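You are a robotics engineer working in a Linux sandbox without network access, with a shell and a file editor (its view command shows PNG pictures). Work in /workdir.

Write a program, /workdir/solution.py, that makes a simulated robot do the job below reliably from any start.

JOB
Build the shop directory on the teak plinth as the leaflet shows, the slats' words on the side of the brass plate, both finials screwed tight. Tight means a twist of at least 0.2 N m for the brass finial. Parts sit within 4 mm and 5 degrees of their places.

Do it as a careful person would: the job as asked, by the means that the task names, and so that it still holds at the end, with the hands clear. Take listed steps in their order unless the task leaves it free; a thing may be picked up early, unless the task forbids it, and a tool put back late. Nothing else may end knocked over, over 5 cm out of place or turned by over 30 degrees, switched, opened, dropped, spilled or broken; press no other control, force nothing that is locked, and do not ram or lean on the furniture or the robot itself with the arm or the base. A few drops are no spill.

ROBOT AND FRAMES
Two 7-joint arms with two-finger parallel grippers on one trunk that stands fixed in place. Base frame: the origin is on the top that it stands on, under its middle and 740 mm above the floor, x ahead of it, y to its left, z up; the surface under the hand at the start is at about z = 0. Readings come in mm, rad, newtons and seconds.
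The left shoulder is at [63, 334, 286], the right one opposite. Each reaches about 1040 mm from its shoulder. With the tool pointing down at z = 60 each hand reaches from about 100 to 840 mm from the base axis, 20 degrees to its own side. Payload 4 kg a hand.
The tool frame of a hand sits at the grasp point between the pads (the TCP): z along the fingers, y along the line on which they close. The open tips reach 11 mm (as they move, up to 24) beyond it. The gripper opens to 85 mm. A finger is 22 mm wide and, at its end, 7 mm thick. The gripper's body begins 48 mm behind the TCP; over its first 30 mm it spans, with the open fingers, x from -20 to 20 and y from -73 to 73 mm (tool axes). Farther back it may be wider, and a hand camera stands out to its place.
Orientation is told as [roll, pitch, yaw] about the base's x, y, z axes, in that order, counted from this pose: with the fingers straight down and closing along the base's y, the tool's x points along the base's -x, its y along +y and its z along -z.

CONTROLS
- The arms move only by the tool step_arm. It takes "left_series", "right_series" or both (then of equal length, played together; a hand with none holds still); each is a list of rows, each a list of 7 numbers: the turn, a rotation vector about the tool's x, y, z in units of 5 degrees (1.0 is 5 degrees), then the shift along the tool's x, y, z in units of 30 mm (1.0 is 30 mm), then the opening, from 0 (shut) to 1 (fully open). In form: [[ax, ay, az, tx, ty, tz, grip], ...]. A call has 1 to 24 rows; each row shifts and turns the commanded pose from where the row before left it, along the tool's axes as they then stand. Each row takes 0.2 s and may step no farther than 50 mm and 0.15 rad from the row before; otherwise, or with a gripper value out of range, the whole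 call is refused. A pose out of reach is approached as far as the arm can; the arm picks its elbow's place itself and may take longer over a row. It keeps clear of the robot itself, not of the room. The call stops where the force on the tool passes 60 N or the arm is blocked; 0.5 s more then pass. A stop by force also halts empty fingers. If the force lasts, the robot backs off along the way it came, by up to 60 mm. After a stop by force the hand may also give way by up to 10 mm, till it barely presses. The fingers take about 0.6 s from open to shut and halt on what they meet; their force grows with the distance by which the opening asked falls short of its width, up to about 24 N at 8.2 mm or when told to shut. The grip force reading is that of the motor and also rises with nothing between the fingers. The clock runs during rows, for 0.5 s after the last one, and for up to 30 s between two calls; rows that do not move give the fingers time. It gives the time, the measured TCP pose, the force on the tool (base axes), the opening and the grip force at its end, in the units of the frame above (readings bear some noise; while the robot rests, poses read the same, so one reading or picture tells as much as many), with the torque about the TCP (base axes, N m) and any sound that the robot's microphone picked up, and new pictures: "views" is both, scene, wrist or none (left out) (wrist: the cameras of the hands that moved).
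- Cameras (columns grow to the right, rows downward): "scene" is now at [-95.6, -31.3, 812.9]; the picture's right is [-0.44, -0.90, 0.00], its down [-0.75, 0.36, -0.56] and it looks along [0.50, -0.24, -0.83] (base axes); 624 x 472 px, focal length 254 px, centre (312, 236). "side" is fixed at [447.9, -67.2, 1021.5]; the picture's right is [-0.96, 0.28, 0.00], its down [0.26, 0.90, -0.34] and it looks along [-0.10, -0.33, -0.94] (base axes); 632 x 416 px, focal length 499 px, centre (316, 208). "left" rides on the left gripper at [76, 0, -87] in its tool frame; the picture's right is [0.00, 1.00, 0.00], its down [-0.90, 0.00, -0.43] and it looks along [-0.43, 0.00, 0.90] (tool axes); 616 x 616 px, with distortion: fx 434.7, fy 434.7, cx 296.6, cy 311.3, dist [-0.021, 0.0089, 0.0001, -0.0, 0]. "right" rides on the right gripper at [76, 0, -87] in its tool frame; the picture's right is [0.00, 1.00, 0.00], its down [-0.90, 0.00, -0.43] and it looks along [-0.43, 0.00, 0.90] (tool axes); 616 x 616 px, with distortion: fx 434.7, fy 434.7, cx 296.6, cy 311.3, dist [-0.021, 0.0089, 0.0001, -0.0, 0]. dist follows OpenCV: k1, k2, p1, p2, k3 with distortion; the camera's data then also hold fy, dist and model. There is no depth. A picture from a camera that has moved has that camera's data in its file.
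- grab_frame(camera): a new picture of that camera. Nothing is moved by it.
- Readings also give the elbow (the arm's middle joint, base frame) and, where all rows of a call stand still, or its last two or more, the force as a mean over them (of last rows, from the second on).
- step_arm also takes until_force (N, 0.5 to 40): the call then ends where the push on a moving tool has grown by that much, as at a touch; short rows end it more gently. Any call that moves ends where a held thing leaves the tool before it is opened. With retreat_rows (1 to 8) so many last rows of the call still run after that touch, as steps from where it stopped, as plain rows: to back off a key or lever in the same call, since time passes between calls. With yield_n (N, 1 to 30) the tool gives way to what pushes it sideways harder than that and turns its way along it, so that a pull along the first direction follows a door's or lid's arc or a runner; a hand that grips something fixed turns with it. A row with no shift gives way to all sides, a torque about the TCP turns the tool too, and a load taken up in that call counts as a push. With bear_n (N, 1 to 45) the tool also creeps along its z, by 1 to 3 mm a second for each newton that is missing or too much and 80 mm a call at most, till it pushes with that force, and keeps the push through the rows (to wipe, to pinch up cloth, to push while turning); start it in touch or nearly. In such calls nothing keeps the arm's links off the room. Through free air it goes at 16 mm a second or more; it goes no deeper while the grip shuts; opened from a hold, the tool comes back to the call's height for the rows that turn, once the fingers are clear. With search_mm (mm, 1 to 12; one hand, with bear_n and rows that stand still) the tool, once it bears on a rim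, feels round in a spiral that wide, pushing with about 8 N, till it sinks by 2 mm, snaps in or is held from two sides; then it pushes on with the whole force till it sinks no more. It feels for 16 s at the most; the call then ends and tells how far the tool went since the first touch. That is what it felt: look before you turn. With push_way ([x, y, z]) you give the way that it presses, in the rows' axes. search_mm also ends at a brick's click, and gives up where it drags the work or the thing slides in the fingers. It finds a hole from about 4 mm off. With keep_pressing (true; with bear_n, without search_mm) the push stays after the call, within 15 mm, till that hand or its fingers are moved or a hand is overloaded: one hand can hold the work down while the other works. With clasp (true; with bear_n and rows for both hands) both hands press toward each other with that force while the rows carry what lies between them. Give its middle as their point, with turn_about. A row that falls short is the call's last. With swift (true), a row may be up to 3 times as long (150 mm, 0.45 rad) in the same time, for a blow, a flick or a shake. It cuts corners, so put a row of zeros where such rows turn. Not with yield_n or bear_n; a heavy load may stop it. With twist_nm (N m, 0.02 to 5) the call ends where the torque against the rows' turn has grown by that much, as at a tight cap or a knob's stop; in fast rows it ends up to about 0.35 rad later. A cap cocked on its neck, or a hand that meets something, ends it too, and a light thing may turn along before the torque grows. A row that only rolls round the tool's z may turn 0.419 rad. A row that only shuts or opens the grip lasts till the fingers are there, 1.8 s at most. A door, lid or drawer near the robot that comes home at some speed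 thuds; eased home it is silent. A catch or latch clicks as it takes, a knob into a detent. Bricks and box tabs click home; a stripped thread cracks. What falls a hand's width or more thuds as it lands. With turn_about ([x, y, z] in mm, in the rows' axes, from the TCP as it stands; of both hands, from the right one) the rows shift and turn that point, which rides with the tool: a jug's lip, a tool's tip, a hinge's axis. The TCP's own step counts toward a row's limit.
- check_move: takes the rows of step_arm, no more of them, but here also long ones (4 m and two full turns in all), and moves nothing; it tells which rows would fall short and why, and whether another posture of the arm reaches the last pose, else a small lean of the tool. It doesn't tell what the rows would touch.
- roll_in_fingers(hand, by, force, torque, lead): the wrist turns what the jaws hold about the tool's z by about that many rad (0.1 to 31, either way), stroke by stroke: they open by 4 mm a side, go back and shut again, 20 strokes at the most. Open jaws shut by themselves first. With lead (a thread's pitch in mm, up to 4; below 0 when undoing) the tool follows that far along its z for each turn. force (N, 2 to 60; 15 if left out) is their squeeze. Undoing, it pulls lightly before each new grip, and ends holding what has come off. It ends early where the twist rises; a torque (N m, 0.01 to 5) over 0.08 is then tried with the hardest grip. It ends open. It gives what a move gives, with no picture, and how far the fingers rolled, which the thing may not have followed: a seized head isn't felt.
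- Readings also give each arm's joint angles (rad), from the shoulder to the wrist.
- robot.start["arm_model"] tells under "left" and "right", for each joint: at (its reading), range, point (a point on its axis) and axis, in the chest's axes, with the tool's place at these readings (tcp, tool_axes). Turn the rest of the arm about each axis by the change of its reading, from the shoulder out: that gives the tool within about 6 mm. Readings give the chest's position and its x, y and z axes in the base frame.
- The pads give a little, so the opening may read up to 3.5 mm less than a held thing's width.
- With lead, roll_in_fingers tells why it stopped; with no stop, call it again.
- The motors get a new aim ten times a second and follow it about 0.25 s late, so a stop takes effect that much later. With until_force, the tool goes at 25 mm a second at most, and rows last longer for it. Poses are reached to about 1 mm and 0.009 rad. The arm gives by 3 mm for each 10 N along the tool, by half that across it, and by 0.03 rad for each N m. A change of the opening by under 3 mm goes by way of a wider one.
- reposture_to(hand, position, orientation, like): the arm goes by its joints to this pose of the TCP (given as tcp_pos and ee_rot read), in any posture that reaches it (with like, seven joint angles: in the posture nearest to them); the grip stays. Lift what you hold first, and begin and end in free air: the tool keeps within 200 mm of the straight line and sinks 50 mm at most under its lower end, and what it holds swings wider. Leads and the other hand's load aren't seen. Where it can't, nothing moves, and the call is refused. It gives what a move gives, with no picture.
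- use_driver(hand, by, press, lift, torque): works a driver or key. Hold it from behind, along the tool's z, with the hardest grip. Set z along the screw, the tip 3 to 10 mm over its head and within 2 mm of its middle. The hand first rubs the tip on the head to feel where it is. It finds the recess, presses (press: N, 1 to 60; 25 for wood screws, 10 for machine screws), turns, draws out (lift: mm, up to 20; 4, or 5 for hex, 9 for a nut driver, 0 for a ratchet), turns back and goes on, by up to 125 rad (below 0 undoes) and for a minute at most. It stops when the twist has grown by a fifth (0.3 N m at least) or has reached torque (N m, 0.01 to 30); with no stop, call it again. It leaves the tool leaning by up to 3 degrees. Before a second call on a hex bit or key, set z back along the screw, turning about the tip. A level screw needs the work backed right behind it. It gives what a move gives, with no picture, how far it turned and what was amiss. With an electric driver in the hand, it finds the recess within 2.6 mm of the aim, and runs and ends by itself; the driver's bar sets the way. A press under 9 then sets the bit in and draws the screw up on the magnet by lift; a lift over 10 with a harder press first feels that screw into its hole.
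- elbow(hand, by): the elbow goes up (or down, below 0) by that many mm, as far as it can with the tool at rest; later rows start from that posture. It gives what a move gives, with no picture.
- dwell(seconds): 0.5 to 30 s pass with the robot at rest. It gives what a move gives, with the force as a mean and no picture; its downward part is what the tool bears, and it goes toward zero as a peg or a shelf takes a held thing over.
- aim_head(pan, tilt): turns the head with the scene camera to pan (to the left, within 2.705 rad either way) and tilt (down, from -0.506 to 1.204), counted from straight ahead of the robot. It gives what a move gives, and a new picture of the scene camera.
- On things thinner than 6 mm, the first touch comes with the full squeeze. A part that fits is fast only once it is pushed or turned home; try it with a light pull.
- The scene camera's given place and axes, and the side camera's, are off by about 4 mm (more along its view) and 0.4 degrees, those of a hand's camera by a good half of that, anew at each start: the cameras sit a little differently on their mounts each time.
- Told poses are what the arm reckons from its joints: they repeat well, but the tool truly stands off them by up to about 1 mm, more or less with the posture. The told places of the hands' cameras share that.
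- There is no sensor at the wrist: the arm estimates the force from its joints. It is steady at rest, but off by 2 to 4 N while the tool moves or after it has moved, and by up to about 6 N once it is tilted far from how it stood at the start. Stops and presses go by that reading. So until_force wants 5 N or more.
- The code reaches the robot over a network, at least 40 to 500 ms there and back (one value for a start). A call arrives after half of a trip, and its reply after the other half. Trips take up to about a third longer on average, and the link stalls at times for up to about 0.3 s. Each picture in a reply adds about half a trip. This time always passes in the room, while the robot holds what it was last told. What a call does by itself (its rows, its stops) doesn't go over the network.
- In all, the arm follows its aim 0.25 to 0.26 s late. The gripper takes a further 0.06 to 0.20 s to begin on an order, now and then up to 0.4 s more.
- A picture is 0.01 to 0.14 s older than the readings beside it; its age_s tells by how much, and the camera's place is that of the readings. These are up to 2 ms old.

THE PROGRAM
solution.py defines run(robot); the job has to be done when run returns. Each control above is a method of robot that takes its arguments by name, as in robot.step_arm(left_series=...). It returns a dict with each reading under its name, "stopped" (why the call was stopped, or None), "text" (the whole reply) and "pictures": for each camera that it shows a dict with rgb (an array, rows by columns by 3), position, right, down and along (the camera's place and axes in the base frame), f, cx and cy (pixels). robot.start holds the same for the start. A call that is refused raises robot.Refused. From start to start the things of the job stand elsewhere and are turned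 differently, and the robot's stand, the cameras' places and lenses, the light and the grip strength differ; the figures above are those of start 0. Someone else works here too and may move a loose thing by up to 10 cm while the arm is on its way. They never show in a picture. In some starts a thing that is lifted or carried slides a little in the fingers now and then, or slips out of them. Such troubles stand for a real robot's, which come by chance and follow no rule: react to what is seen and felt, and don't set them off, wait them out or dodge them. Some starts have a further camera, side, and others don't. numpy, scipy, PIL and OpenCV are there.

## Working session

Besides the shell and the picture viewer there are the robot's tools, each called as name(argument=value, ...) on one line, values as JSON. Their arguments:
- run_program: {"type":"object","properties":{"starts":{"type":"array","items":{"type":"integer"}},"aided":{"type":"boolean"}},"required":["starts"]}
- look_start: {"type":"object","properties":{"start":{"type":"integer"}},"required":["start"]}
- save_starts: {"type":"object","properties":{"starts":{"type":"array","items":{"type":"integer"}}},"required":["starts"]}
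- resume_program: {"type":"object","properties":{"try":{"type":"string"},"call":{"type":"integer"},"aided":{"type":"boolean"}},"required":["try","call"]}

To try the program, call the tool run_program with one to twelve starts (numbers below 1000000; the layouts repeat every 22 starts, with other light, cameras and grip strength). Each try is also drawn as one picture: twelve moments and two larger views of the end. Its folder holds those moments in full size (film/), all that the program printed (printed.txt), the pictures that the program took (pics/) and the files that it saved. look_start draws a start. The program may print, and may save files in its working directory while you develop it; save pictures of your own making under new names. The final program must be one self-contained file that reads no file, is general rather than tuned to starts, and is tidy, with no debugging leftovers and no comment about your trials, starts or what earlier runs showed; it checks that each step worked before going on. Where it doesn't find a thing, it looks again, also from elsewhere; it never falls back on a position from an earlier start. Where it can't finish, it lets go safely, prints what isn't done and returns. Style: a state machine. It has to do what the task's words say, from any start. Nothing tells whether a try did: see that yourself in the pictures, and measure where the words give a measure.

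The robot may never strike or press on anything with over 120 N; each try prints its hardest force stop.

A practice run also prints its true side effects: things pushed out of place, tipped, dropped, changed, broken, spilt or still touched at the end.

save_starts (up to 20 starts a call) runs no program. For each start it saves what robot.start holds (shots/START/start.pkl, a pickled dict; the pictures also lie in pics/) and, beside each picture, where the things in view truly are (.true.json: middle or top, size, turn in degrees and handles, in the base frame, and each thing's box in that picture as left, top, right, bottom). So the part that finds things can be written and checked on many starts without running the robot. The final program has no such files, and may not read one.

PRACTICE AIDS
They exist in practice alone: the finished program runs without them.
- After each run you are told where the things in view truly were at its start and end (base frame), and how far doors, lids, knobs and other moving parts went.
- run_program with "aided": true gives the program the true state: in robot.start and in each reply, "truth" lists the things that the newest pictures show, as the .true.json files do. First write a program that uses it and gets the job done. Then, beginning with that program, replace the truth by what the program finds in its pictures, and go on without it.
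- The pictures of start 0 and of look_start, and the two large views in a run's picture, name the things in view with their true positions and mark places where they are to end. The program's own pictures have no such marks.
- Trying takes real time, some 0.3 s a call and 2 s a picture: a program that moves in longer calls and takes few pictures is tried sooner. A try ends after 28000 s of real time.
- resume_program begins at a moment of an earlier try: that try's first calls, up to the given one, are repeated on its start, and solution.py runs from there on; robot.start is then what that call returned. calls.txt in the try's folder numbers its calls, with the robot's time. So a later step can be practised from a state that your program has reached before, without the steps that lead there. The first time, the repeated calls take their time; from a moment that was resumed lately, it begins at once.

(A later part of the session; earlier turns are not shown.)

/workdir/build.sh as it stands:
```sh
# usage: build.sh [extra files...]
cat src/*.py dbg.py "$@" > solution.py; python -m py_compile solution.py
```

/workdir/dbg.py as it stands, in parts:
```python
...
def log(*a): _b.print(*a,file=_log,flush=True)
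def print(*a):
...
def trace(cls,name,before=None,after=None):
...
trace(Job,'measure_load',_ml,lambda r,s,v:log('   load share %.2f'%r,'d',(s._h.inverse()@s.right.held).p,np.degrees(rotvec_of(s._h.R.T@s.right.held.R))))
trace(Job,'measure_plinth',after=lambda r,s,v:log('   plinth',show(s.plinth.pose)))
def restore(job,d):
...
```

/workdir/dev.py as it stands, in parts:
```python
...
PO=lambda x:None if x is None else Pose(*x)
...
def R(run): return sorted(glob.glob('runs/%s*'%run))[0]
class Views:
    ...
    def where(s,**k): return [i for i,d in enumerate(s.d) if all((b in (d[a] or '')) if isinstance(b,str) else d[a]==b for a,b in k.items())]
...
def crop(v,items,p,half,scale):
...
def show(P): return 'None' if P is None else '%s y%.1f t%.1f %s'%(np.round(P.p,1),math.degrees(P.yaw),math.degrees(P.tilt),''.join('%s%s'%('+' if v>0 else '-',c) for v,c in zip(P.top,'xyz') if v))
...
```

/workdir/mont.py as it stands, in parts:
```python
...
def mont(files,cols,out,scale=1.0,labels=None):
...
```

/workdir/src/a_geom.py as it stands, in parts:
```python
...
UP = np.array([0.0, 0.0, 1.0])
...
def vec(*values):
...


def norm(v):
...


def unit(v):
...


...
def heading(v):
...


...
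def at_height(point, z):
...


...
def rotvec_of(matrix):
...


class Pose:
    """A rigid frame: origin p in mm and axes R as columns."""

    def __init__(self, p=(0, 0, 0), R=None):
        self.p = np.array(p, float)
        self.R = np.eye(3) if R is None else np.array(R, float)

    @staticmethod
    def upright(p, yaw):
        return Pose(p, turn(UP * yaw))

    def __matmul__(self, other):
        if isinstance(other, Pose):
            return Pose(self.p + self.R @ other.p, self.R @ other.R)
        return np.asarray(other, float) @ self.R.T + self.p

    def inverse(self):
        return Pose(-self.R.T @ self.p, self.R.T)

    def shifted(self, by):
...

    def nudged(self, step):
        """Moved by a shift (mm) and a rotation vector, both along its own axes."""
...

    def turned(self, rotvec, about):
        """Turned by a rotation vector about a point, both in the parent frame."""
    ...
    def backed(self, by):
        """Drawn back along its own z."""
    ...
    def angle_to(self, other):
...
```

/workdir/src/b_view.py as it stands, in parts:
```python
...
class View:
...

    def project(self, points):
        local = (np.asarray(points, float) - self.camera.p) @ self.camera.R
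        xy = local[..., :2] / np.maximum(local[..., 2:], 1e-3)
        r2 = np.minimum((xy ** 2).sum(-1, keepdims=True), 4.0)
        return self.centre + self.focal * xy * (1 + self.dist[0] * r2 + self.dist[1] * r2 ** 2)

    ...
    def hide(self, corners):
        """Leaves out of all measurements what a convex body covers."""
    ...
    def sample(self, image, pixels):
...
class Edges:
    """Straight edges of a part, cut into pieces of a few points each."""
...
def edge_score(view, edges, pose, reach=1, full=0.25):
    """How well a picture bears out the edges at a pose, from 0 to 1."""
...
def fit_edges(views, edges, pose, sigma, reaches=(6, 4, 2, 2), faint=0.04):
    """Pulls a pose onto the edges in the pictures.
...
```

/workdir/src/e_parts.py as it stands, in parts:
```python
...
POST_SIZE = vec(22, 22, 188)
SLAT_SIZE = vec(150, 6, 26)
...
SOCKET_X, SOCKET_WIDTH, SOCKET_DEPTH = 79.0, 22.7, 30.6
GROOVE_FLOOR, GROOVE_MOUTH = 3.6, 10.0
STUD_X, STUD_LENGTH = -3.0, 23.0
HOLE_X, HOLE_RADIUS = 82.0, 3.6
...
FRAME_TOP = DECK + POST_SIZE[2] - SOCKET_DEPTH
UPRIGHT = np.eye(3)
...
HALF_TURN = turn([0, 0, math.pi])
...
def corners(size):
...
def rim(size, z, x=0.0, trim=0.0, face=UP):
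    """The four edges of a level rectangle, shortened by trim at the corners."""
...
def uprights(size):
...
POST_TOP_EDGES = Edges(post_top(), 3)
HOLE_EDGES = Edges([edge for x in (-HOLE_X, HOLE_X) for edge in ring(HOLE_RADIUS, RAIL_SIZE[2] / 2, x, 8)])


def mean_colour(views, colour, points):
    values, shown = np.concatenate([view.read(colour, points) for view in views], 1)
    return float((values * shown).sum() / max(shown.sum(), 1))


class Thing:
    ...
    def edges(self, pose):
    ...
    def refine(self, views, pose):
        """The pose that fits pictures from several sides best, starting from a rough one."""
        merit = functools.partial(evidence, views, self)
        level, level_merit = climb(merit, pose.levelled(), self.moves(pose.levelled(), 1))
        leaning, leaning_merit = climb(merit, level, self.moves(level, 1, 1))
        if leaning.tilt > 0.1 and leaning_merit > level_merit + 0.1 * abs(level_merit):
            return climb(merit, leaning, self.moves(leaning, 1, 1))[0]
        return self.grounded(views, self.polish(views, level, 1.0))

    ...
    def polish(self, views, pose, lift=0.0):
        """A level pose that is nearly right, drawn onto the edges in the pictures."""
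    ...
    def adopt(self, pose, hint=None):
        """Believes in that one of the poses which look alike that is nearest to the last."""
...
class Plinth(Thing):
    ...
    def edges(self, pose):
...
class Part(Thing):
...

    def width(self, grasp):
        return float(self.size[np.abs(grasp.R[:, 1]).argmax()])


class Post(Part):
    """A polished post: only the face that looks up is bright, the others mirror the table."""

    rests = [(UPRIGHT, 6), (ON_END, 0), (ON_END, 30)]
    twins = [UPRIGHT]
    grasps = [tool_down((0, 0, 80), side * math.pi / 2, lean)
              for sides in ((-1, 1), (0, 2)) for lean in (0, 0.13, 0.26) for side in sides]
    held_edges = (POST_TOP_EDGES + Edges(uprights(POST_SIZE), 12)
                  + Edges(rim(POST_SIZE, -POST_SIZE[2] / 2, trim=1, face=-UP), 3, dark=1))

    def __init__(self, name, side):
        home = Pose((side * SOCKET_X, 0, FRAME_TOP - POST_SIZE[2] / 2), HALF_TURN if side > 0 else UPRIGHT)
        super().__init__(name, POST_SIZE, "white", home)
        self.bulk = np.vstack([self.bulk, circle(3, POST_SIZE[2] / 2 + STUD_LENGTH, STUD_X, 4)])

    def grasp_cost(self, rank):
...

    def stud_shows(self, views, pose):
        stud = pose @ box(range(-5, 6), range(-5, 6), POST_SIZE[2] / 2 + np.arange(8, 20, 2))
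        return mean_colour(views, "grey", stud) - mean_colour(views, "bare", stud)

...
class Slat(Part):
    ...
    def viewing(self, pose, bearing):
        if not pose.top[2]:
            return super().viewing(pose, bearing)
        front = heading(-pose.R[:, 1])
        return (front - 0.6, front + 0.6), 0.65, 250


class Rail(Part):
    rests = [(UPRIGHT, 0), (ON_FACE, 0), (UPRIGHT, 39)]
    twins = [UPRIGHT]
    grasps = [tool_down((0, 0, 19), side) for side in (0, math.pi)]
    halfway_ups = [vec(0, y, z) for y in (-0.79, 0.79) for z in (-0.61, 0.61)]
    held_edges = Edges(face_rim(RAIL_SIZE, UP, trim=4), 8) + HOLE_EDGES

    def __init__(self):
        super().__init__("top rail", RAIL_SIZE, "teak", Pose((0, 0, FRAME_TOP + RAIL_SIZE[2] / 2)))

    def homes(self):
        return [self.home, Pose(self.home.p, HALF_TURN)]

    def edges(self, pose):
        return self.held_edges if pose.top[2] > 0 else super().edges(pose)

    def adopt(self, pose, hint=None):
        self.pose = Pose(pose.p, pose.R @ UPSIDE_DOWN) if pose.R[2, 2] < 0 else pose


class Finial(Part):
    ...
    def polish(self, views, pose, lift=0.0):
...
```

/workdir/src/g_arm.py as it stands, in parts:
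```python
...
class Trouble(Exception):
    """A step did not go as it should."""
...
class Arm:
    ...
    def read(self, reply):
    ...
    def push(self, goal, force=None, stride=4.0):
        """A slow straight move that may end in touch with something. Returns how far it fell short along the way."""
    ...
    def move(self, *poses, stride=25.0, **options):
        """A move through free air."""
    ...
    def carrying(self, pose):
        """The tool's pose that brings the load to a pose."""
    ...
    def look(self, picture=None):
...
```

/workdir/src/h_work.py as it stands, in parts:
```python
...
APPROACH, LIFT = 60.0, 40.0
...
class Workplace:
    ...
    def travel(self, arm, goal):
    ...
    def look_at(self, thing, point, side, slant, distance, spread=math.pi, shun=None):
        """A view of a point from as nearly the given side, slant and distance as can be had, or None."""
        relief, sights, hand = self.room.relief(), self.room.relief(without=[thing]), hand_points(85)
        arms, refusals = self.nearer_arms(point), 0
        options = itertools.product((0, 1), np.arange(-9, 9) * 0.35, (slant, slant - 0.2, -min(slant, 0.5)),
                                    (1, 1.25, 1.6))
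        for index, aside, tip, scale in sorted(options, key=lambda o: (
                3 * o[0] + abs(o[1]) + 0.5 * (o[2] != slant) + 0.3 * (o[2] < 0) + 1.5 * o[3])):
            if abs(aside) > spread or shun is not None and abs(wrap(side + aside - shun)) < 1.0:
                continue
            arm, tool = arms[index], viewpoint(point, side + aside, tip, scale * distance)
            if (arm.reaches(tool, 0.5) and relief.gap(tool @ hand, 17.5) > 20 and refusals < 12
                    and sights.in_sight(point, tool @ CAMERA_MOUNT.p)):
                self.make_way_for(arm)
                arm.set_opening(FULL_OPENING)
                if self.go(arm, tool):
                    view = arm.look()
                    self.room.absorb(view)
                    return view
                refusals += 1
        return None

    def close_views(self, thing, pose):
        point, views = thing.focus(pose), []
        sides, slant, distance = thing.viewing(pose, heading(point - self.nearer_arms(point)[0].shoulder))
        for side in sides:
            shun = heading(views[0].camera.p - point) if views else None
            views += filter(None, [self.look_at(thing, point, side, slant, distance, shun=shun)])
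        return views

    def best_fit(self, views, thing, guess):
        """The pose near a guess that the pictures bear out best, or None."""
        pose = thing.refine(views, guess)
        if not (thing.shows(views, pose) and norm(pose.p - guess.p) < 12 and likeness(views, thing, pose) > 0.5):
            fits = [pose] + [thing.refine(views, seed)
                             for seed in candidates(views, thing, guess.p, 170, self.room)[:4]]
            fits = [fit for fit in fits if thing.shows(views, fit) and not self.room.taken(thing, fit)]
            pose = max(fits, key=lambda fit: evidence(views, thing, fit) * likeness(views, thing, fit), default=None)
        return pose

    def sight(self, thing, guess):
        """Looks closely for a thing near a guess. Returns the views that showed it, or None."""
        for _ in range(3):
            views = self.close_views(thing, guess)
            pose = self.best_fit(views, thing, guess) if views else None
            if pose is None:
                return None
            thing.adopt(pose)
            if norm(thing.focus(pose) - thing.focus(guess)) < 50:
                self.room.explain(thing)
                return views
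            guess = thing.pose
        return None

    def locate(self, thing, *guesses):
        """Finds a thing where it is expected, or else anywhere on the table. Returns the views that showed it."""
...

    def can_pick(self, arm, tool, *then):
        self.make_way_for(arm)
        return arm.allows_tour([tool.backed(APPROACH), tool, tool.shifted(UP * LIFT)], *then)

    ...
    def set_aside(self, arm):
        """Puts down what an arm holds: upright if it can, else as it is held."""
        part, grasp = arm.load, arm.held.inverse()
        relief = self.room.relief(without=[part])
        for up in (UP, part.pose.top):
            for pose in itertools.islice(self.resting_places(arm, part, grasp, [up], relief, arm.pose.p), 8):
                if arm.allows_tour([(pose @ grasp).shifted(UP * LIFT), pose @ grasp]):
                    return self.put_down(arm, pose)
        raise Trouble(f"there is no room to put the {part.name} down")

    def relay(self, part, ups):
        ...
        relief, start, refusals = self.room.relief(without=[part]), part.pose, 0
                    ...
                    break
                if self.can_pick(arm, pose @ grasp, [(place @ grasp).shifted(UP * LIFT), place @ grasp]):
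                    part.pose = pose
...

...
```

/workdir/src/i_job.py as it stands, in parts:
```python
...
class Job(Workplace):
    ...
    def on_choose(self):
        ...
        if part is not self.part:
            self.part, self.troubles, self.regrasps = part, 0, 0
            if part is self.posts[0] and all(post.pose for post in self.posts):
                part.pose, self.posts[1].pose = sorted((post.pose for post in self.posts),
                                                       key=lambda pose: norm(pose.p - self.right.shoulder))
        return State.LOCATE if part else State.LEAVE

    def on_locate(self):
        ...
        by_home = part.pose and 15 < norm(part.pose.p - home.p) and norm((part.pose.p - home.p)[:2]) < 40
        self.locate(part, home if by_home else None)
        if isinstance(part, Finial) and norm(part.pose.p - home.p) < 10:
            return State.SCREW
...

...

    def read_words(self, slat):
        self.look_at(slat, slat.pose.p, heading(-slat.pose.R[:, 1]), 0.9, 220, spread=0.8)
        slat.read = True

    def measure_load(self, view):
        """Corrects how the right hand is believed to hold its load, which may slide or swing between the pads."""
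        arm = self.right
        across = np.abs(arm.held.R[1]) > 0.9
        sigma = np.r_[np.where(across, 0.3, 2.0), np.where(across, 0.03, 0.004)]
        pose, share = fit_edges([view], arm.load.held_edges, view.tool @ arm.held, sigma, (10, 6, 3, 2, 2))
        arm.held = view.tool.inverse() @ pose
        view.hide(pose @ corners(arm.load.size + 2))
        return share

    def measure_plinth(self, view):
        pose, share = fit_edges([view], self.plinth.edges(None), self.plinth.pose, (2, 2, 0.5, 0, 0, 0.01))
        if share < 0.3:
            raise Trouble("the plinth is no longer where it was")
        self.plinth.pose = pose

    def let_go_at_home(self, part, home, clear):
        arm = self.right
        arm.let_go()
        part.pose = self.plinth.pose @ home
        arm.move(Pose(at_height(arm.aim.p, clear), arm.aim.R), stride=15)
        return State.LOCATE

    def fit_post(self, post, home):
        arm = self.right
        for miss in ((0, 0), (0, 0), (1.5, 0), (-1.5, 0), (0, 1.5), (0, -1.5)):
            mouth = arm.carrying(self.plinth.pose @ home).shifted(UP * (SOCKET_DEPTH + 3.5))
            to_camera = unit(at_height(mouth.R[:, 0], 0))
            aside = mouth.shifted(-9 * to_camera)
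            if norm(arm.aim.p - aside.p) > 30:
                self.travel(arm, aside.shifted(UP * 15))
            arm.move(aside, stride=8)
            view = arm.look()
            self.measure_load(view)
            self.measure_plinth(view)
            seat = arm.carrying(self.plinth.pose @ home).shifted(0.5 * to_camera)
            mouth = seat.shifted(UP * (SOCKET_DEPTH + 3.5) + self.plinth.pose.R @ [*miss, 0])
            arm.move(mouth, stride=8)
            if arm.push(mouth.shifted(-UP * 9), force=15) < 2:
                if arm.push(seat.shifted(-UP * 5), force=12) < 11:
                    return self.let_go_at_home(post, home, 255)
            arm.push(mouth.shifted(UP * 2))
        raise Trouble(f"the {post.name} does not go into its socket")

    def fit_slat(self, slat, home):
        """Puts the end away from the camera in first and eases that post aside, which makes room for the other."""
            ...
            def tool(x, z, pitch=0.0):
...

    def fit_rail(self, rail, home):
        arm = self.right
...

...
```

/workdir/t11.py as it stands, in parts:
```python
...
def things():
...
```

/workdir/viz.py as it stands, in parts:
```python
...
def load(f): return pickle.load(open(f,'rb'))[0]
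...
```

View /workdir/tmp/a.png

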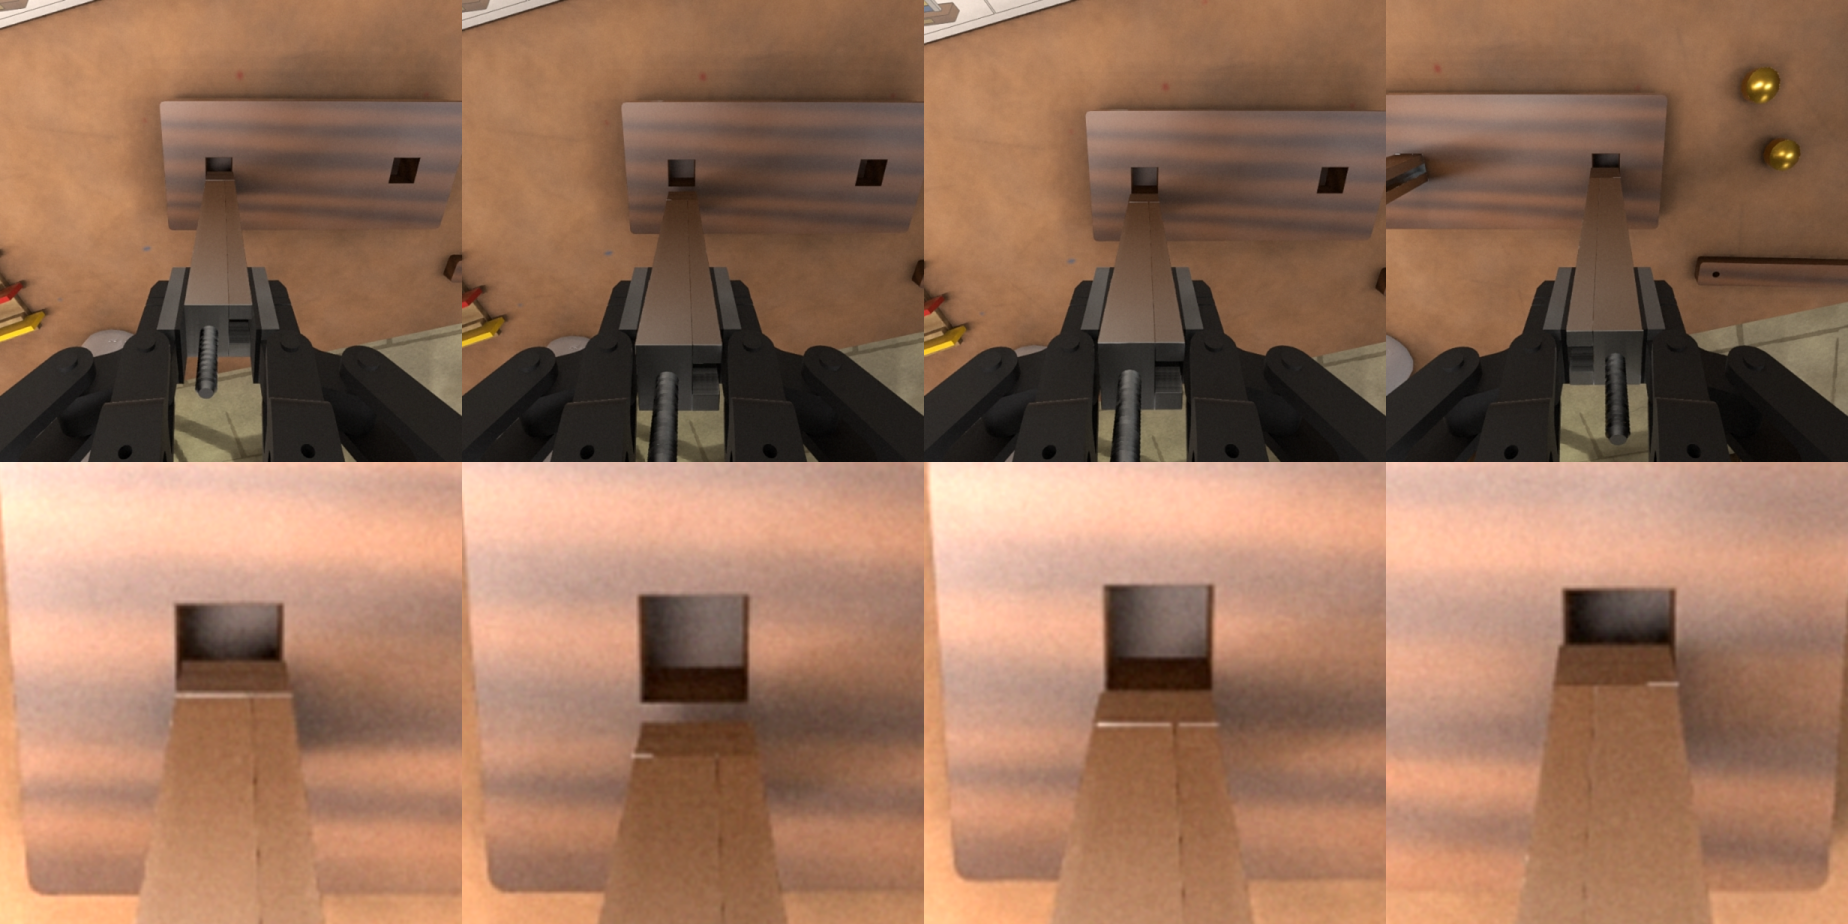

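```bash
cd /workdir && sed -n 18,30p runs/017_start5/log.txt | cut -c1-200; sed -n 40,66p runs/017_start5/calls.txt | cut -c1-260
```

```text
  stock red slat [  50.  -155.6   21. ] y141.6 t0.0 +z
  stock black slat [ 875.5 -626.1   21. ] y94.4 t0.0 +z
  stock top rail [ 415.4 -684.8    7. ] y118.6 t0.0 +z
  stock first finial [ 502.7 -586.1   12. ] y-36.5 t0.0 +z
  stock second finial [ 535.2 -532.5   12. ] y21.3 t0.0 +z
== FIND_PLINTH call 23 t=36 cpu=19 
   view 6 call 26 right [ 450.4 -372.9  234.6] lean9 roll14
   view 7 call 30 right [ 321.7 -421.6  234.6] lean9 roll-122
  fit plinth [ 381.1 -386.5   19.5] y119.9 t0.0 +z like 0.67 from [ 382.2 -386.2   19.5] y120.6 t0.0 +z TRUE teak plinth d[ 0.1  0.5 -0.5] y-60.0 t0
== CHOOSE call 30 t=62 cpu=20 
== LOCATE call 30 t=62 cpu=20 first post
   view 8 call 33 right [ 650.3 -452.8  259.9] lean6 roll-53
   view 9 call 36 right [ 645.1 -475.5  261.3] lean6 roll53
40 75.6 s grab_frame
41 77.2 s step_arm
42 78.5 s step_arm
43 81.0 s step_arm
44 82.3 s step_arm
45 84.7 s step_arm
46 84.9 s check_move
47 89.4 s step_arm
48 90.7 s step_arm
49 91.0 s grab_frame
50 92.5 s step_arm
51 94.4 s step_arm
52 96.1 s step_arm
53 98.4 s step_arm
54 99.8 s step_arm
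55 100.0 s grab_frame
56 101.5 s step_arm
57 103.4 s step_arm
58 105.3 s step_arm
59 107.6 s step_arm
60 109.0 s step_arm
61 109.2 s grab_frame
62 110.4 s step_arm
63 112.4 s step_arm
64 115.3 s step_arm
65 116.6 s step_arm
66 119.1 s step_arm
```

```bash
cd /workdir
python - <<'E'
from dev import *
V=Views('017')
# profile along the post's near face
import itertools
for i in [11,12,13,19]:
    v=V[i];held=PO(v.x['held']);nominal=Post.grasps
    g=min(nominal,key=lambda g:g.inverse().angle_to(held));P=v.tool@g.inverse()
    front=np.round(P.R.T@v.tool.R[:,0])
    stud=Edges([(a+[0,0,2],a+[0,0,21]) for a in [vec(-3,0,94)+s*3*np.cross(UP,front) for s in(-1,1)]],4)
    sc=[(edge_score(v,POST_TOP_EDGES,P.nudged(vec(0,0,s,0,0,0)),1),edge_score(v,POST_TOP_EDGES+stud,P.nudged(vec(0,0,s,0,0,0)),1),s) for s in np.arange(-22,20,.5)]
    print(i,front,[(round(a,2),s) for a,b,s in sorted(sc)[::-1][:6]],[(round(b,2),s) for a,b,s in sorted(sc,key=lambda x:-x[1])[:6]])
E
```

```text
11 [ 0.  1. -0.] [(0.86, np.float64(-11.5)), (0.85, np.float64(-11.0)), (0.85, np.float64(-12.0)), (0.84, np.float64(-10.5)), (0.75, np.float64(-10.0)), (0.68, np.float64(-12.5))] [(0.92, np.float64(-11.5)), (0.92, np.float64(-11.0)), (0.91, np.float64(-12.0)), (0.91, np.float64(-10.5)), (0.86, np.float64(-10.0)), (0.81, np.float64(-12.5))]
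12 [0. 1. 0.] [(0.65, np.float64(8.5)), (0.64, np.float64(6.5)), (0.64, np.float64(13.0)), (0.61, np.float64(14.0)), (0.61, np.float64(13.5)), (0.61, np.float64(6.0))] [(0.73, np.float64(8.5)), (0.72, np.float64(6.5)), (0.69, np.float64(6.0)), (0.67, np.float64(12.5)), (0.67, np.float64(8.0)), (0.65, np.float64(9.0))]
13 [0. 1. 0.] [(0.85, np.float64(9.5)), (0.85, np.float64(9.0)), (0.83, np.float64(10.0)), (0.75, np.float64(10.5)), (0.67, np.float64(19.0)), (0.65, np.float64(19.5))] [(0.88, np.float64(9.5)), (0.88, np.float64(9.0)), (0.86, np.float64(10.0)), (0.8, np.float64(10.5)), (0.72, np.float64(8.5)), (0.67, np.float64(19.0))]
19 [ 0. -1. -0.] [(0.85, np.float64(0.0)), (0.83, np.float64(0.5)), (0.81, np.float64(-0.5)), (0.67, np.float64(1.0)), (0.61, np.float64(-1.0)), (0.54, np.float64(-5.0))] [(0.91, np.float64(0.0)), (0.89, np.float64(0.5)), (0.88, np.float64(-0.5)), (0.8, np.float64(1.0)), (0.76, np.float64(-1.0)), (0.73, np.float64(-5.0))]
```

```bash
cd /workdir && grep -n -A22 "view 28 " runs/017_start5/log.txt | cut -c1-150; python - <<'E'
from dev import *
V=Views('017');ims=[]
for v in V[[29,31,53]]:
    held=PO(v.x['held']);g=min(Slat.grasps,key=lambda g:g.inverse().angle_to(held));P=v.tool@g.inverse()
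    ims.append(crop(v,[(Slat.held_edges,P)],v.tool@vec(30,0,30),130,2.5))
mont(ims,3,'tmp/a.png',1)
E
```

```text
115:   view 28 call 168 right [241.1  54.3  96.8] lean0 roll115
116-   push 171 [243.1  53.3  36.2] short 0.2 F [-0.3  0.5  1.3]
117-  picked 173 6.1
118-   view 29 call 177 right [ 364.2 -355.2  263.4] lean0 roll124
119-   load share 0.95 d [-1.  -0.  -1.1] [-0.1  2.9 -0.1]
120-   push 180 [ 363.2 -356.3  211.6] short 0.3 F [-0.2  1.5  1.1]
121-   view 30 call 181 right [ 363.2 -356.3  211.6] lean3 roll122
122-   load share 0.66 d [-2.9 -0.   2.6] [-0.   2.9  0.1]
123-   view 31 call 183 right [ 363.1 -356.3  266.3] lean3 roll122
124-   load share 0.95 d [ 2.5  0.1 -1.3] [-0.  -2.9 -0.1]
125-   push 186 [ 363.2 -356.   209.8] short -0.4 F [0.5 1.4 0.8]
126-   view 32 call 187 right [ 363.2 -356.   209.8] lean3 roll121
127-   load share 0.59 d [-4.6 -0.1  1.9] [0.  4.  0.1]
128-   view 33 call 189 right [ 362.9 -356.1  265.3] lean3 roll121
129-   load share 0.97 d [ 4.5  0.1 -1.4] [-0.1 -3.8 -0.1]
130-   push 192 [ 363.6 -356.9  209.5] short -0.4 F [0.4 0.9 1.2]
131-   view 34 call 193 right [ 363.6 -356.9  209.5] lean3 roll122
132-   load share 0.74 d [-4.8 -0.1  1.7] [0.  3.5 0.1]
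133-## 194 Trouble: the blue slat does not go into the grooves.
134-== RECOVER call 194 t=360 cpu=26 blue slat
135-  put right [ 245. -185.   13.] y-90.0 t0.0 +z lean7
136-   STOP 200 stopped in row 8 (right hand): the force on the tool changed by as much as was asked; the 
137-   push 200 [ 245.  -153.4   36.6] short 7.4 F [0.2 2.1 0.8]
```

View /workdir/tmp/a.png

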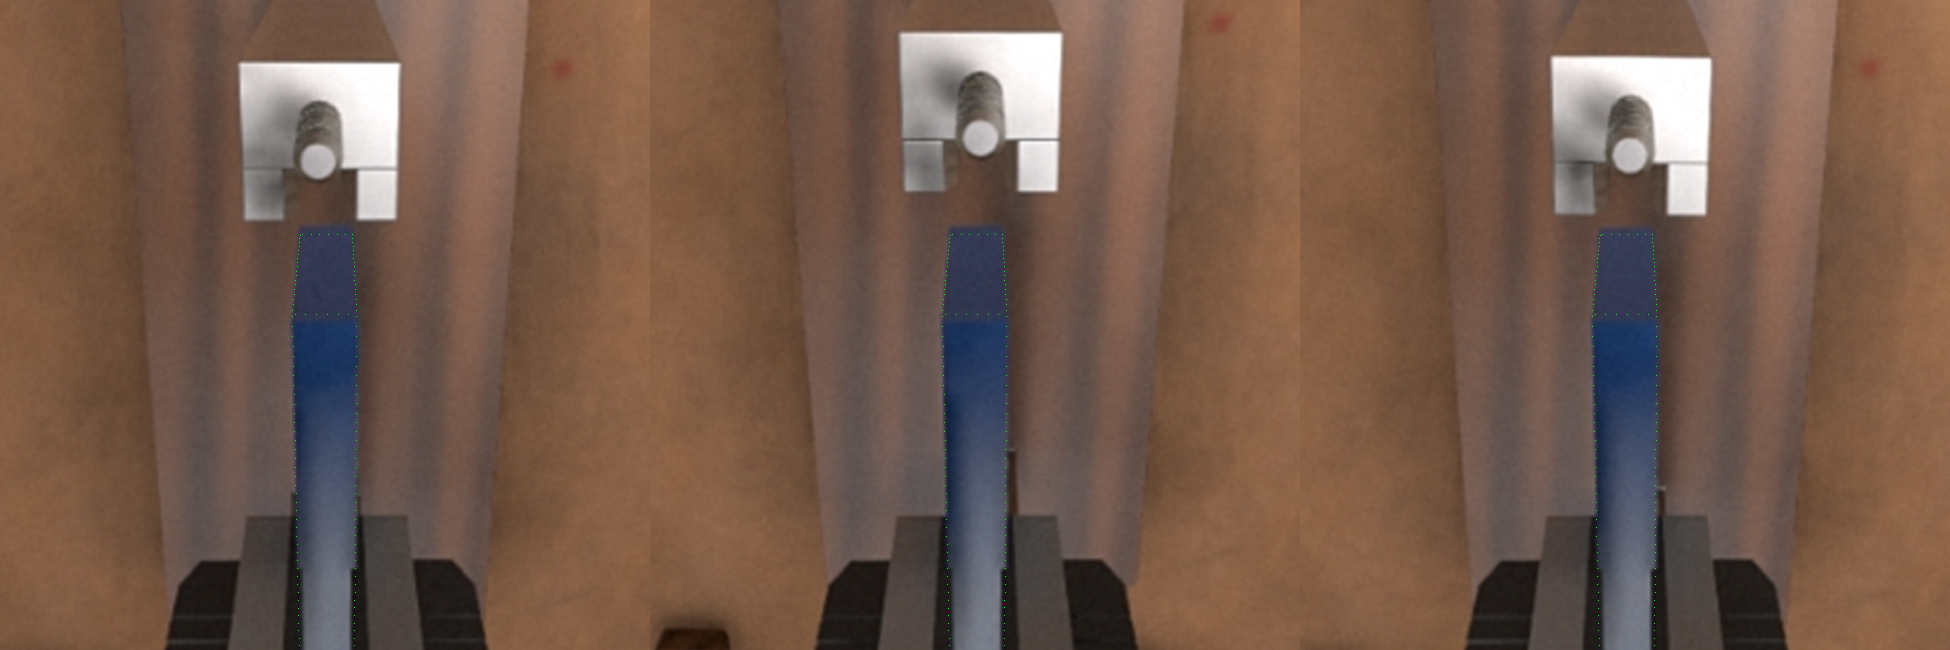

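```bash
cd /workdir && python - <<'E'
from dev import *
V=Views('017');ims=[]
for i in [28,52,51,27]:
    v=V[i];s=Slat('blue');P=s.polish([v],v.things['blue slat'])
    print(show(P),[(t['centre'],t['size'],t['yaw']) for t in v.x['truth'] if 'slat' in t['name'] and norm(np.array(t['centre'])-P.p)<10])
    end=max([P@vec(x,0,0) for x in(-75,75)],key=lambda p:-norm(p-v.camera.p))
    ims.append(np.clip(crop(v,[(Slat.held_edges,P)],end,55,4.5)*1.7,0,255).astype(np.uint8))
mont(ims,4,'tmp/a.png',1)
E
```

```text
[278.7  54.   13. ] y0.0 t0.0 +z [([278.0, 54.0, 13.0], [150.0, 6.0, 26.0], -180.0)]
[274.8  55.9  13. ] y-90.2 t0.0 +z [([275.0, 57.0, 13.0], [150.0, 6.0, 26.0], 90.0)]
[276.7  56.6  13. ] y-90.2 t0.0 +z [([275.0, 57.0, 13.0], [150.0, 6.0, 26.0], 90.0)]
[278.7  52.2  13. ] y-0.2 t0.0 +z [([278.0, 54.0, 13.0], [150.0, 6.0, 26.0], -180.0)]
```

View /workdir/tmp/a.png

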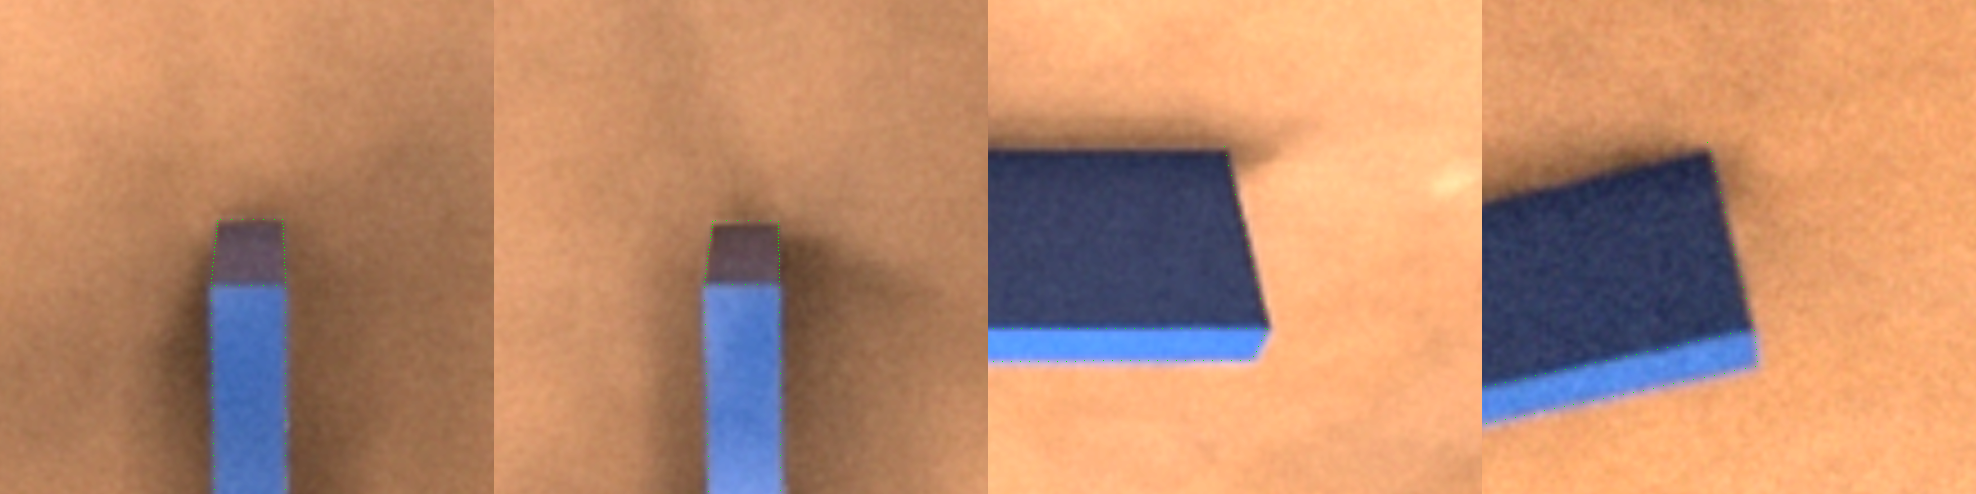

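```bash
cd /workdir && cat > ed.py <<'E'
def sub(f,a,b,n=1):
    f='src/'+[x for x in __import__('os').listdir('src') if x.startswith(f)][0] if len(f)==1 else f
    s=open(f).read()
    assert s.count(a)>=1,(f,'missing',a[:60])
    assert n==0 or s.count(a)==n,(f,'count',s.count(a),a[:60])
    open(f,'w').write(s.replace(a,b))
def between(f,a,b,new):
    f='src/'+[x for x in __import__('os').listdir('src') if x.startswith(f)][0] if len(f)==1 else f
    s=open(f).read();assert s.count(a)==1,(f,s.count(a),a);i=s.index(a);j=s.index(b,i+1) if b else len(s)
    open(f,'w').write(s[:i]+new+s[j:])
E
python - <<'E'
from ed import *
sub('b','''    def project(self, points):''','''    def from_tool(self):
        """The same view with the tool's frame in place of the room's."""
        view = copy.copy(self)
        view.camera = self.tool.inverse() @ self.camera
        return view

    def project(self, points):''')
sub('e','''        if leaning.tilt > 0.1 and leaning_merit > level_merit + 0.1 * abs(level_merit):''',
'''        slopes = abs(leaning.R[2, self.size.argmax()]) > 0.06 or leaning.tilt > 0.33
        if slopes and leaning_merit > level_merit + 0.1 * abs(level_merit):''')
sub('e','''    def width(self, grasp):
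        return float(self.size[np.abs(grasp.R[:, 1]).argmax()])
''','''    def width(self, grasp):
        return float(self.size[np.abs(grasp.R[:, 1]).argmax()])

    def in_hand(self, views, held):
        """Its pose in the tool's frame, after it may have slid and swung between the pads, and how well that fits."""
        pose, share = self.fit_in_hand(views, held, (10, 6, 3, 2, 2))
        if share > 0.8:
            return pose, share
        slips = itertools.product(np.arange(-3, 15, 1.5), np.arange(-0.6, 0.6, 0.02))
        trials = [held.turned([0, swing, 0], UP * 17).shifted(UP * slide) for slide, swing in slips]
        trials.sort(key=lambda trial: 0.3 * held.angle_to(trial) - steady_score(views, self.held_edges, trial, 2))
        fits = [self.fit_in_hand(views, trial, (4, 3, 2, 2)) for trial in trials[:6]]
        return max([(pose, share)] + fits, key=lambda fit: fit[1] - 0.3 * held.angle_to(fit[0]))

    def fit_in_hand(self, views, held, reaches):
        across = np.abs(held.R[1]) > 0.9
        sigma = np.r_[np.where(across, 0.3, 2.0), np.where(across, 0.03, 0.004)]
        return fit_edges(views, self.held_edges, held, sigma, reaches)
''')
sub('e','''def mean_colour(views''','''def steady_score(views, edges, pose, reach=1):
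    """How well most of the views bear out the edges."""
    return float(np.median([edge_score(view, edges, pose, reach) for view in views]))


def mean_colour(views''')
sub('e','''HOLE_EDGES =''','''POST_FOOT_EDGES = Edges([edge for z in (0, TENON) for edge in rim(POST_SIZE, z - POST_SIZE[2] / 2, trim=1, face=-UP)], 3)
HOLE_EDGES =''')
sub('e','''STUD_X, STUD_LENGTH = -3.0, 23.0''','''STUD_X, STUD_LENGTH, TENON = -3.0, 23.0, 30.0''')
between('e','''    held_edges = (POST_TOP_EDGES + Edges(uprights''','''
    def __init__(self, name, side):''','''    held_edges = POST_TOP_EDGES + Edges(uprights(POST_SIZE), 12) + POST_FOOT_EDGES
''')
sub('e','''    def stud_shows(self''','''    def in_hand(self, views, held):
        """Its head tells how far it slid. Its foot is the edge that stays while the background changes."""
        slides = [held.shifted(x * np.eye(3)[0] + z * held.R[:, 2]) for x in (-2, 0, 2) for z in np.arange(-22, 22, 0.7)]
        held = max(slides, key=lambda pose: edge_score(views[0], POST_TOP_EDGES, pose))
        swings = [held.turned([0, swing, 0], held @ (UP * 88)) for swing in np.arange(-0.1, 0.1, 0.002)]
        held = max(swings, key=lambda pose: steady_score(views, POST_FOOT_EDGES, pose))
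        return self.fit_in_hand(views, held, (2, 2, 2))

    def stud_shows(self''')
sub('e','''        return (front - 0.6, front + 0.6), 0.65, 250
''','''        return (front - 0.6, front + 0.6), 0.65, 250

    def ink(self, view, pose):
        """The face toward -y as a picture of what stands out from the paint, or None where the view is too poor."""
        x, z = np.meshgrid(np.arange(-62, 62.1, 0.25), np.arange(10, -10.1, -0.25))
        pixels = view.project(pose @ np.stack([x, np.full_like(x, -SLAT_SIZE[1] / 2), z], -1))
        sight = pose.inverse() @ view.camera.p
        if -sight[1] / norm(sight) ** 2 < 0.0018 or view.sample(view.free, pixels).mean() < 0.99:
            return None
        tone = view.sample(view.tone, pixels).mean(2)
        return np.abs(tone - np.median(tone))

    def read_words(self, views):
        """Turns the believed pose so that the words are on its front."""
        for flip in (UPRIGHT, HALF_TURN):
            pose = Pose(self.pose.p, self.pose.R @ flip)
            inks = [ink for ink in (self.ink(view, pose) for view in views) if ink is not None]
            if inks:
                self.read = min((ink > 0.3).mean() for ink in inks) > 0.03
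                self.pose = pose if self.read else Pose(pose.p, pose.R @ HALF_TURN)
                return
''')
# job
between('i','''    def read_words(self, slat):''','''    def let_go_at_home''','''    def read_words(self, slat):
        """Looks at a slat's faces until one shows its words."""
        for _ in range(3):
            view = self.look_at(slat, slat.pose.p, heading(-slat.pose.R[:, 1]), 0.9, 220, spread=0.8)
            if view is None:
                slat.pose = Pose(slat.pose.p, slat.pose.R @ HALF_TURN)
                continue
            slat.pose = slat.polish([view], slat.pose)
            slat.read_words([view])
            if slat.read:
                return
        raise Trouble(f"the words on the {slat.name} do not show")

    def measure_load(self, views):
        """Corrects how the right hand is believed to hold its load, and leaves the load out of the views."""
        arm = self.right
        held, share = arm.load.in_hand([view.from_tool() for view in views], arm.held)
        if share < 0.4:
            raise Trouble(f"the {arm.load.name} does not sit in the fingers as it should")
        arm.held = held
        for view in views:
            view.hide(view.tool @ held @ corners(arm.load.size + 2))
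        return share

    def measure_plinth(self, views):
        pose, share = fit_edges(views, self.plinth.edges(None), self.plinth.pose, (2, 2, 0.5, 0, 0, 0.01))
        if share < 0.3:
            raise Trouble("the plinth is no longer where it was")
        self.plinth.pose = pose

''')
between('i','''    def fit_post(self''','''    def fit_slat''','''    def fit_post(self, post, home):
        arm = self.right
        for ahead, aside in ((0, 0), (0, 0), (2.5, 0), (-2.5, 0), (0, 2), (0, -2)):
            hover = arm.carrying(self.plinth.pose @ home).shifted(UP * (SOCKET_DEPTH + 22))
            to_camera, views = unit(at_height(hover.R[:, 0], 0)), []
            self.travel(arm, hover.shifted(-12 * to_camera))
            for shift in (-12, -5, 2):
                arm.move(hover.shifted(shift * to_camera), stride=8)
                views.append(arm.look())
            self.measure_load(views)
            self.measure_plinth(views)
            seat = arm.carrying(self.plinth.pose @ home).shifted(0.5 * to_camera)
            mouth = seat.shifted(UP * (SOCKET_DEPTH + 3) + ahead * to_camera + aside * hover.R[:, 1])
            arm.move(mouth, stride=8)
            if arm.push(mouth.shifted(-UP * 10), force=8, stride=1.5) < 1.5:
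                if arm.push(seat.shifted(-UP * 5), force=12) < 11:
                    return self.let_go_at_home(post, home, 255)
            arm.move(Pose(at_height(arm.aim.p, hover.p[2]), arm.aim.R), stride=8)
        raise Trouble(f"the {post.name} does not go into its socket")

''')
between('i','''        for _ in range(3):
            view = arm.look()
            self.measure_load(view)
            post = self''','''    def fit_rail''','''        view = arm.look()
        self.measure_load([view])
        if arm.carrying(self.plinth.pose @ home).lean > 0.2:
            raise Trouble(f"the {slat.name} has swung in the fingers")
        post = self.plinth.pose @ self.posts[int(side > 0)].home
        seen, share = fit_edges([view], POST_TOP_EDGES, post, (2, 2, 0.3, 0, 0, 0.01), (8, 5, 3, 2, 2))
        if share < 0.5:
            raise Trouble("the posts are no longer where they were")
        frame = self.plinth.pose.shifted(seen.p - post.p)

        def tool(x, z, pitch=0.0):
            first_end = vec(-side * SLAT_SIZE[0] / 2, 0, FRAME_TOP)
            pose = mouth.turned([0, -side * pitch, 0], first_end).shifted(vec(side * x, 0, z))
            return arm.carrying(frame @ pose)

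        arm.move(tool(2.5, 26, 0.07), tool(2.5, 4, 0.07), stride=8)
        arm.move(tool(2.5, -5, 0.07), tool(-1.8, -5, 0.07), tool(-1.8, -5), tool(0, -8), stride=2)
        seat = arm.carrying(frame @ home)
        if arm.push(tool(0, -20), force=10) > 3 or arm.push(
                Pose(at_height(seat.p, max(seat.p[2] - 1, 112)), seat.R), force=12, stride=5) > 6:
            arm.move(Pose(at_height(arm.aim.p, 270), arm.aim.R), stride=8)
            raise Trouble(f"the {slat.name} does not go into the grooves")
        return self.let_go_at_home(slat, home, 270)

''')
sub('i','''            view = arm.look()
            self.measure_load(view)
            seat''','''            self.measure_load([arm.look()])
            seat''')
sub('i','''        self.locate(part, home if by_home else None)
''','''        views = self.locate(part, home if by_home else None)
        if isinstance(part, Slat) and not part.read and part.pose.p[2] < 18:
            part.read_words(views)
''')
sub('i','''            self.part, self.troubles, self.regrasps = part, 0, 0
''','''            self.part, self.troubles, self.regrasps = part, 0, 0
            if isinstance(part, Slat) and part.pose:
                part.adopt(part.pose, self.plinth.pose)
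''')
sub('h','''[(place @ grasp).shifted(UP * LIFT), place @ grasp]):''','''self.setting_down(place @ grasp)):''')
sub('h','''[(pose @ grasp).shifted(UP * LIFT), pose @ grasp]):''','''self.setting_down(pose @ grasp)):''')
sub('h','''    def can_pick(self''','''    @staticmethod
    def setting_down(tool):
        return [tool.shifted(UP * LIFT), tool, tool.backed(APPROACH)]

    def can_pick(self''')
sub('dbg.py',"trace(Job,'measure_plinth'","trace(Slat,'read_words',after=lambda r,s,v:log('   read',s.name,s.read,show(s.pose)))\ntrace(Job,'measure_plinth'")
E
python - <<'E'
from dev import *
V=Views('017')
for i in [11,12,13,19,29,31,53]:
    v=V[i];held=PO(v.x['held']);part=Post('p',1) if i<20 else Slat('blue')
    g=min(part.grasps,key=lambda g:g.inverse().angle_to(held)).inverse();t0=time.time()
    h,s=part.in_hand([v.from_tool()],g);print(i,'%.2f'%s,h@(UP*80 if i<20 else UP*0)-g@(UP*80 if i<20 else UP*0),np.degrees(rotvec_of(h.R@g.R.T)),time.time()-t0)
E
sh build.sh
```

```text
11 0.70 [-2.72 -0.19 13.85] [-0.15 -1.56 -0.01] 0.09132623672485352
12 0.47 [ -1.94  -0.15 -11.82] [ 0.18 -0.57 -0.01] 0.0874626636505127
13 0.90 [ 1.76 -0.27 -9.81] [-0.17  0.72 -0.  ] 0.08812665939331055
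19 0.58 [-2.03  0.28  3.27] [-0.06  3.31  0.03] 0.0855097770690918
29 0.95 [ 1.04 -0.01  1.12] [0.06 2.91 0.06] 0.006238698959350586
31 0.95 [1.24 0.02 0.1 ] [0.06 2.68 0.05] 0.006827354431152344
53 0.95 [ 1.05 -0.01  0.53] [0.08 2.66 0.07] 0.00604248046875
```

```bash
cd /workdir && python - <<'E'
from ed import *
between('e','''        slides = [held.shifted(x * np''','''        swings = [held''','''        slides = [held.shifted(slide * held.R[:, 2]) for slide in np.arange(-22, 22, 0.5)]
        held = max(slides, key=lambda pose: edge_score(views[0], POST_TOP_EDGES, pose))
''')
E
python - <<'E'
from dev import *
V=Views('017')
for i in [11,12,13,19]:
    v=V[i];held=PO(v.x['held']);part=Post('p',1) if i<20 else Slat('blue')
    g=min(part.grasps,key=lambda g:g.inverse().angle_to(held)).inverse();t0=time.time()
    h,s=part.in_hand([v.from_tool()],g);print(i,'%.2f'%s,h@(UP*80 if i<20 else UP*0)-g@(UP*80 if i<20 else UP*0),np.degrees(rotvec_of(h.R@g.R.T)),time.time()-t0)
E
sh build.sh
```

```text
11 0.78 [-2.46 -0.14 13.65] [-0.13 -1.29  0.03] 0.06669425964355469
12 0.52 [ 1.67 -0.49 -9.97] [ 0.09 -2.27 -0.03] 0.063232421875
13 0.90 [ 1.81 -0.28 -9.85] [-0.18  0.71 -0.  ] 0.06305718421936035
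19 0.63 [ 1.73  0.57 -1.43] [-0.06  2.24  0.07] 0.06321859359741211
```

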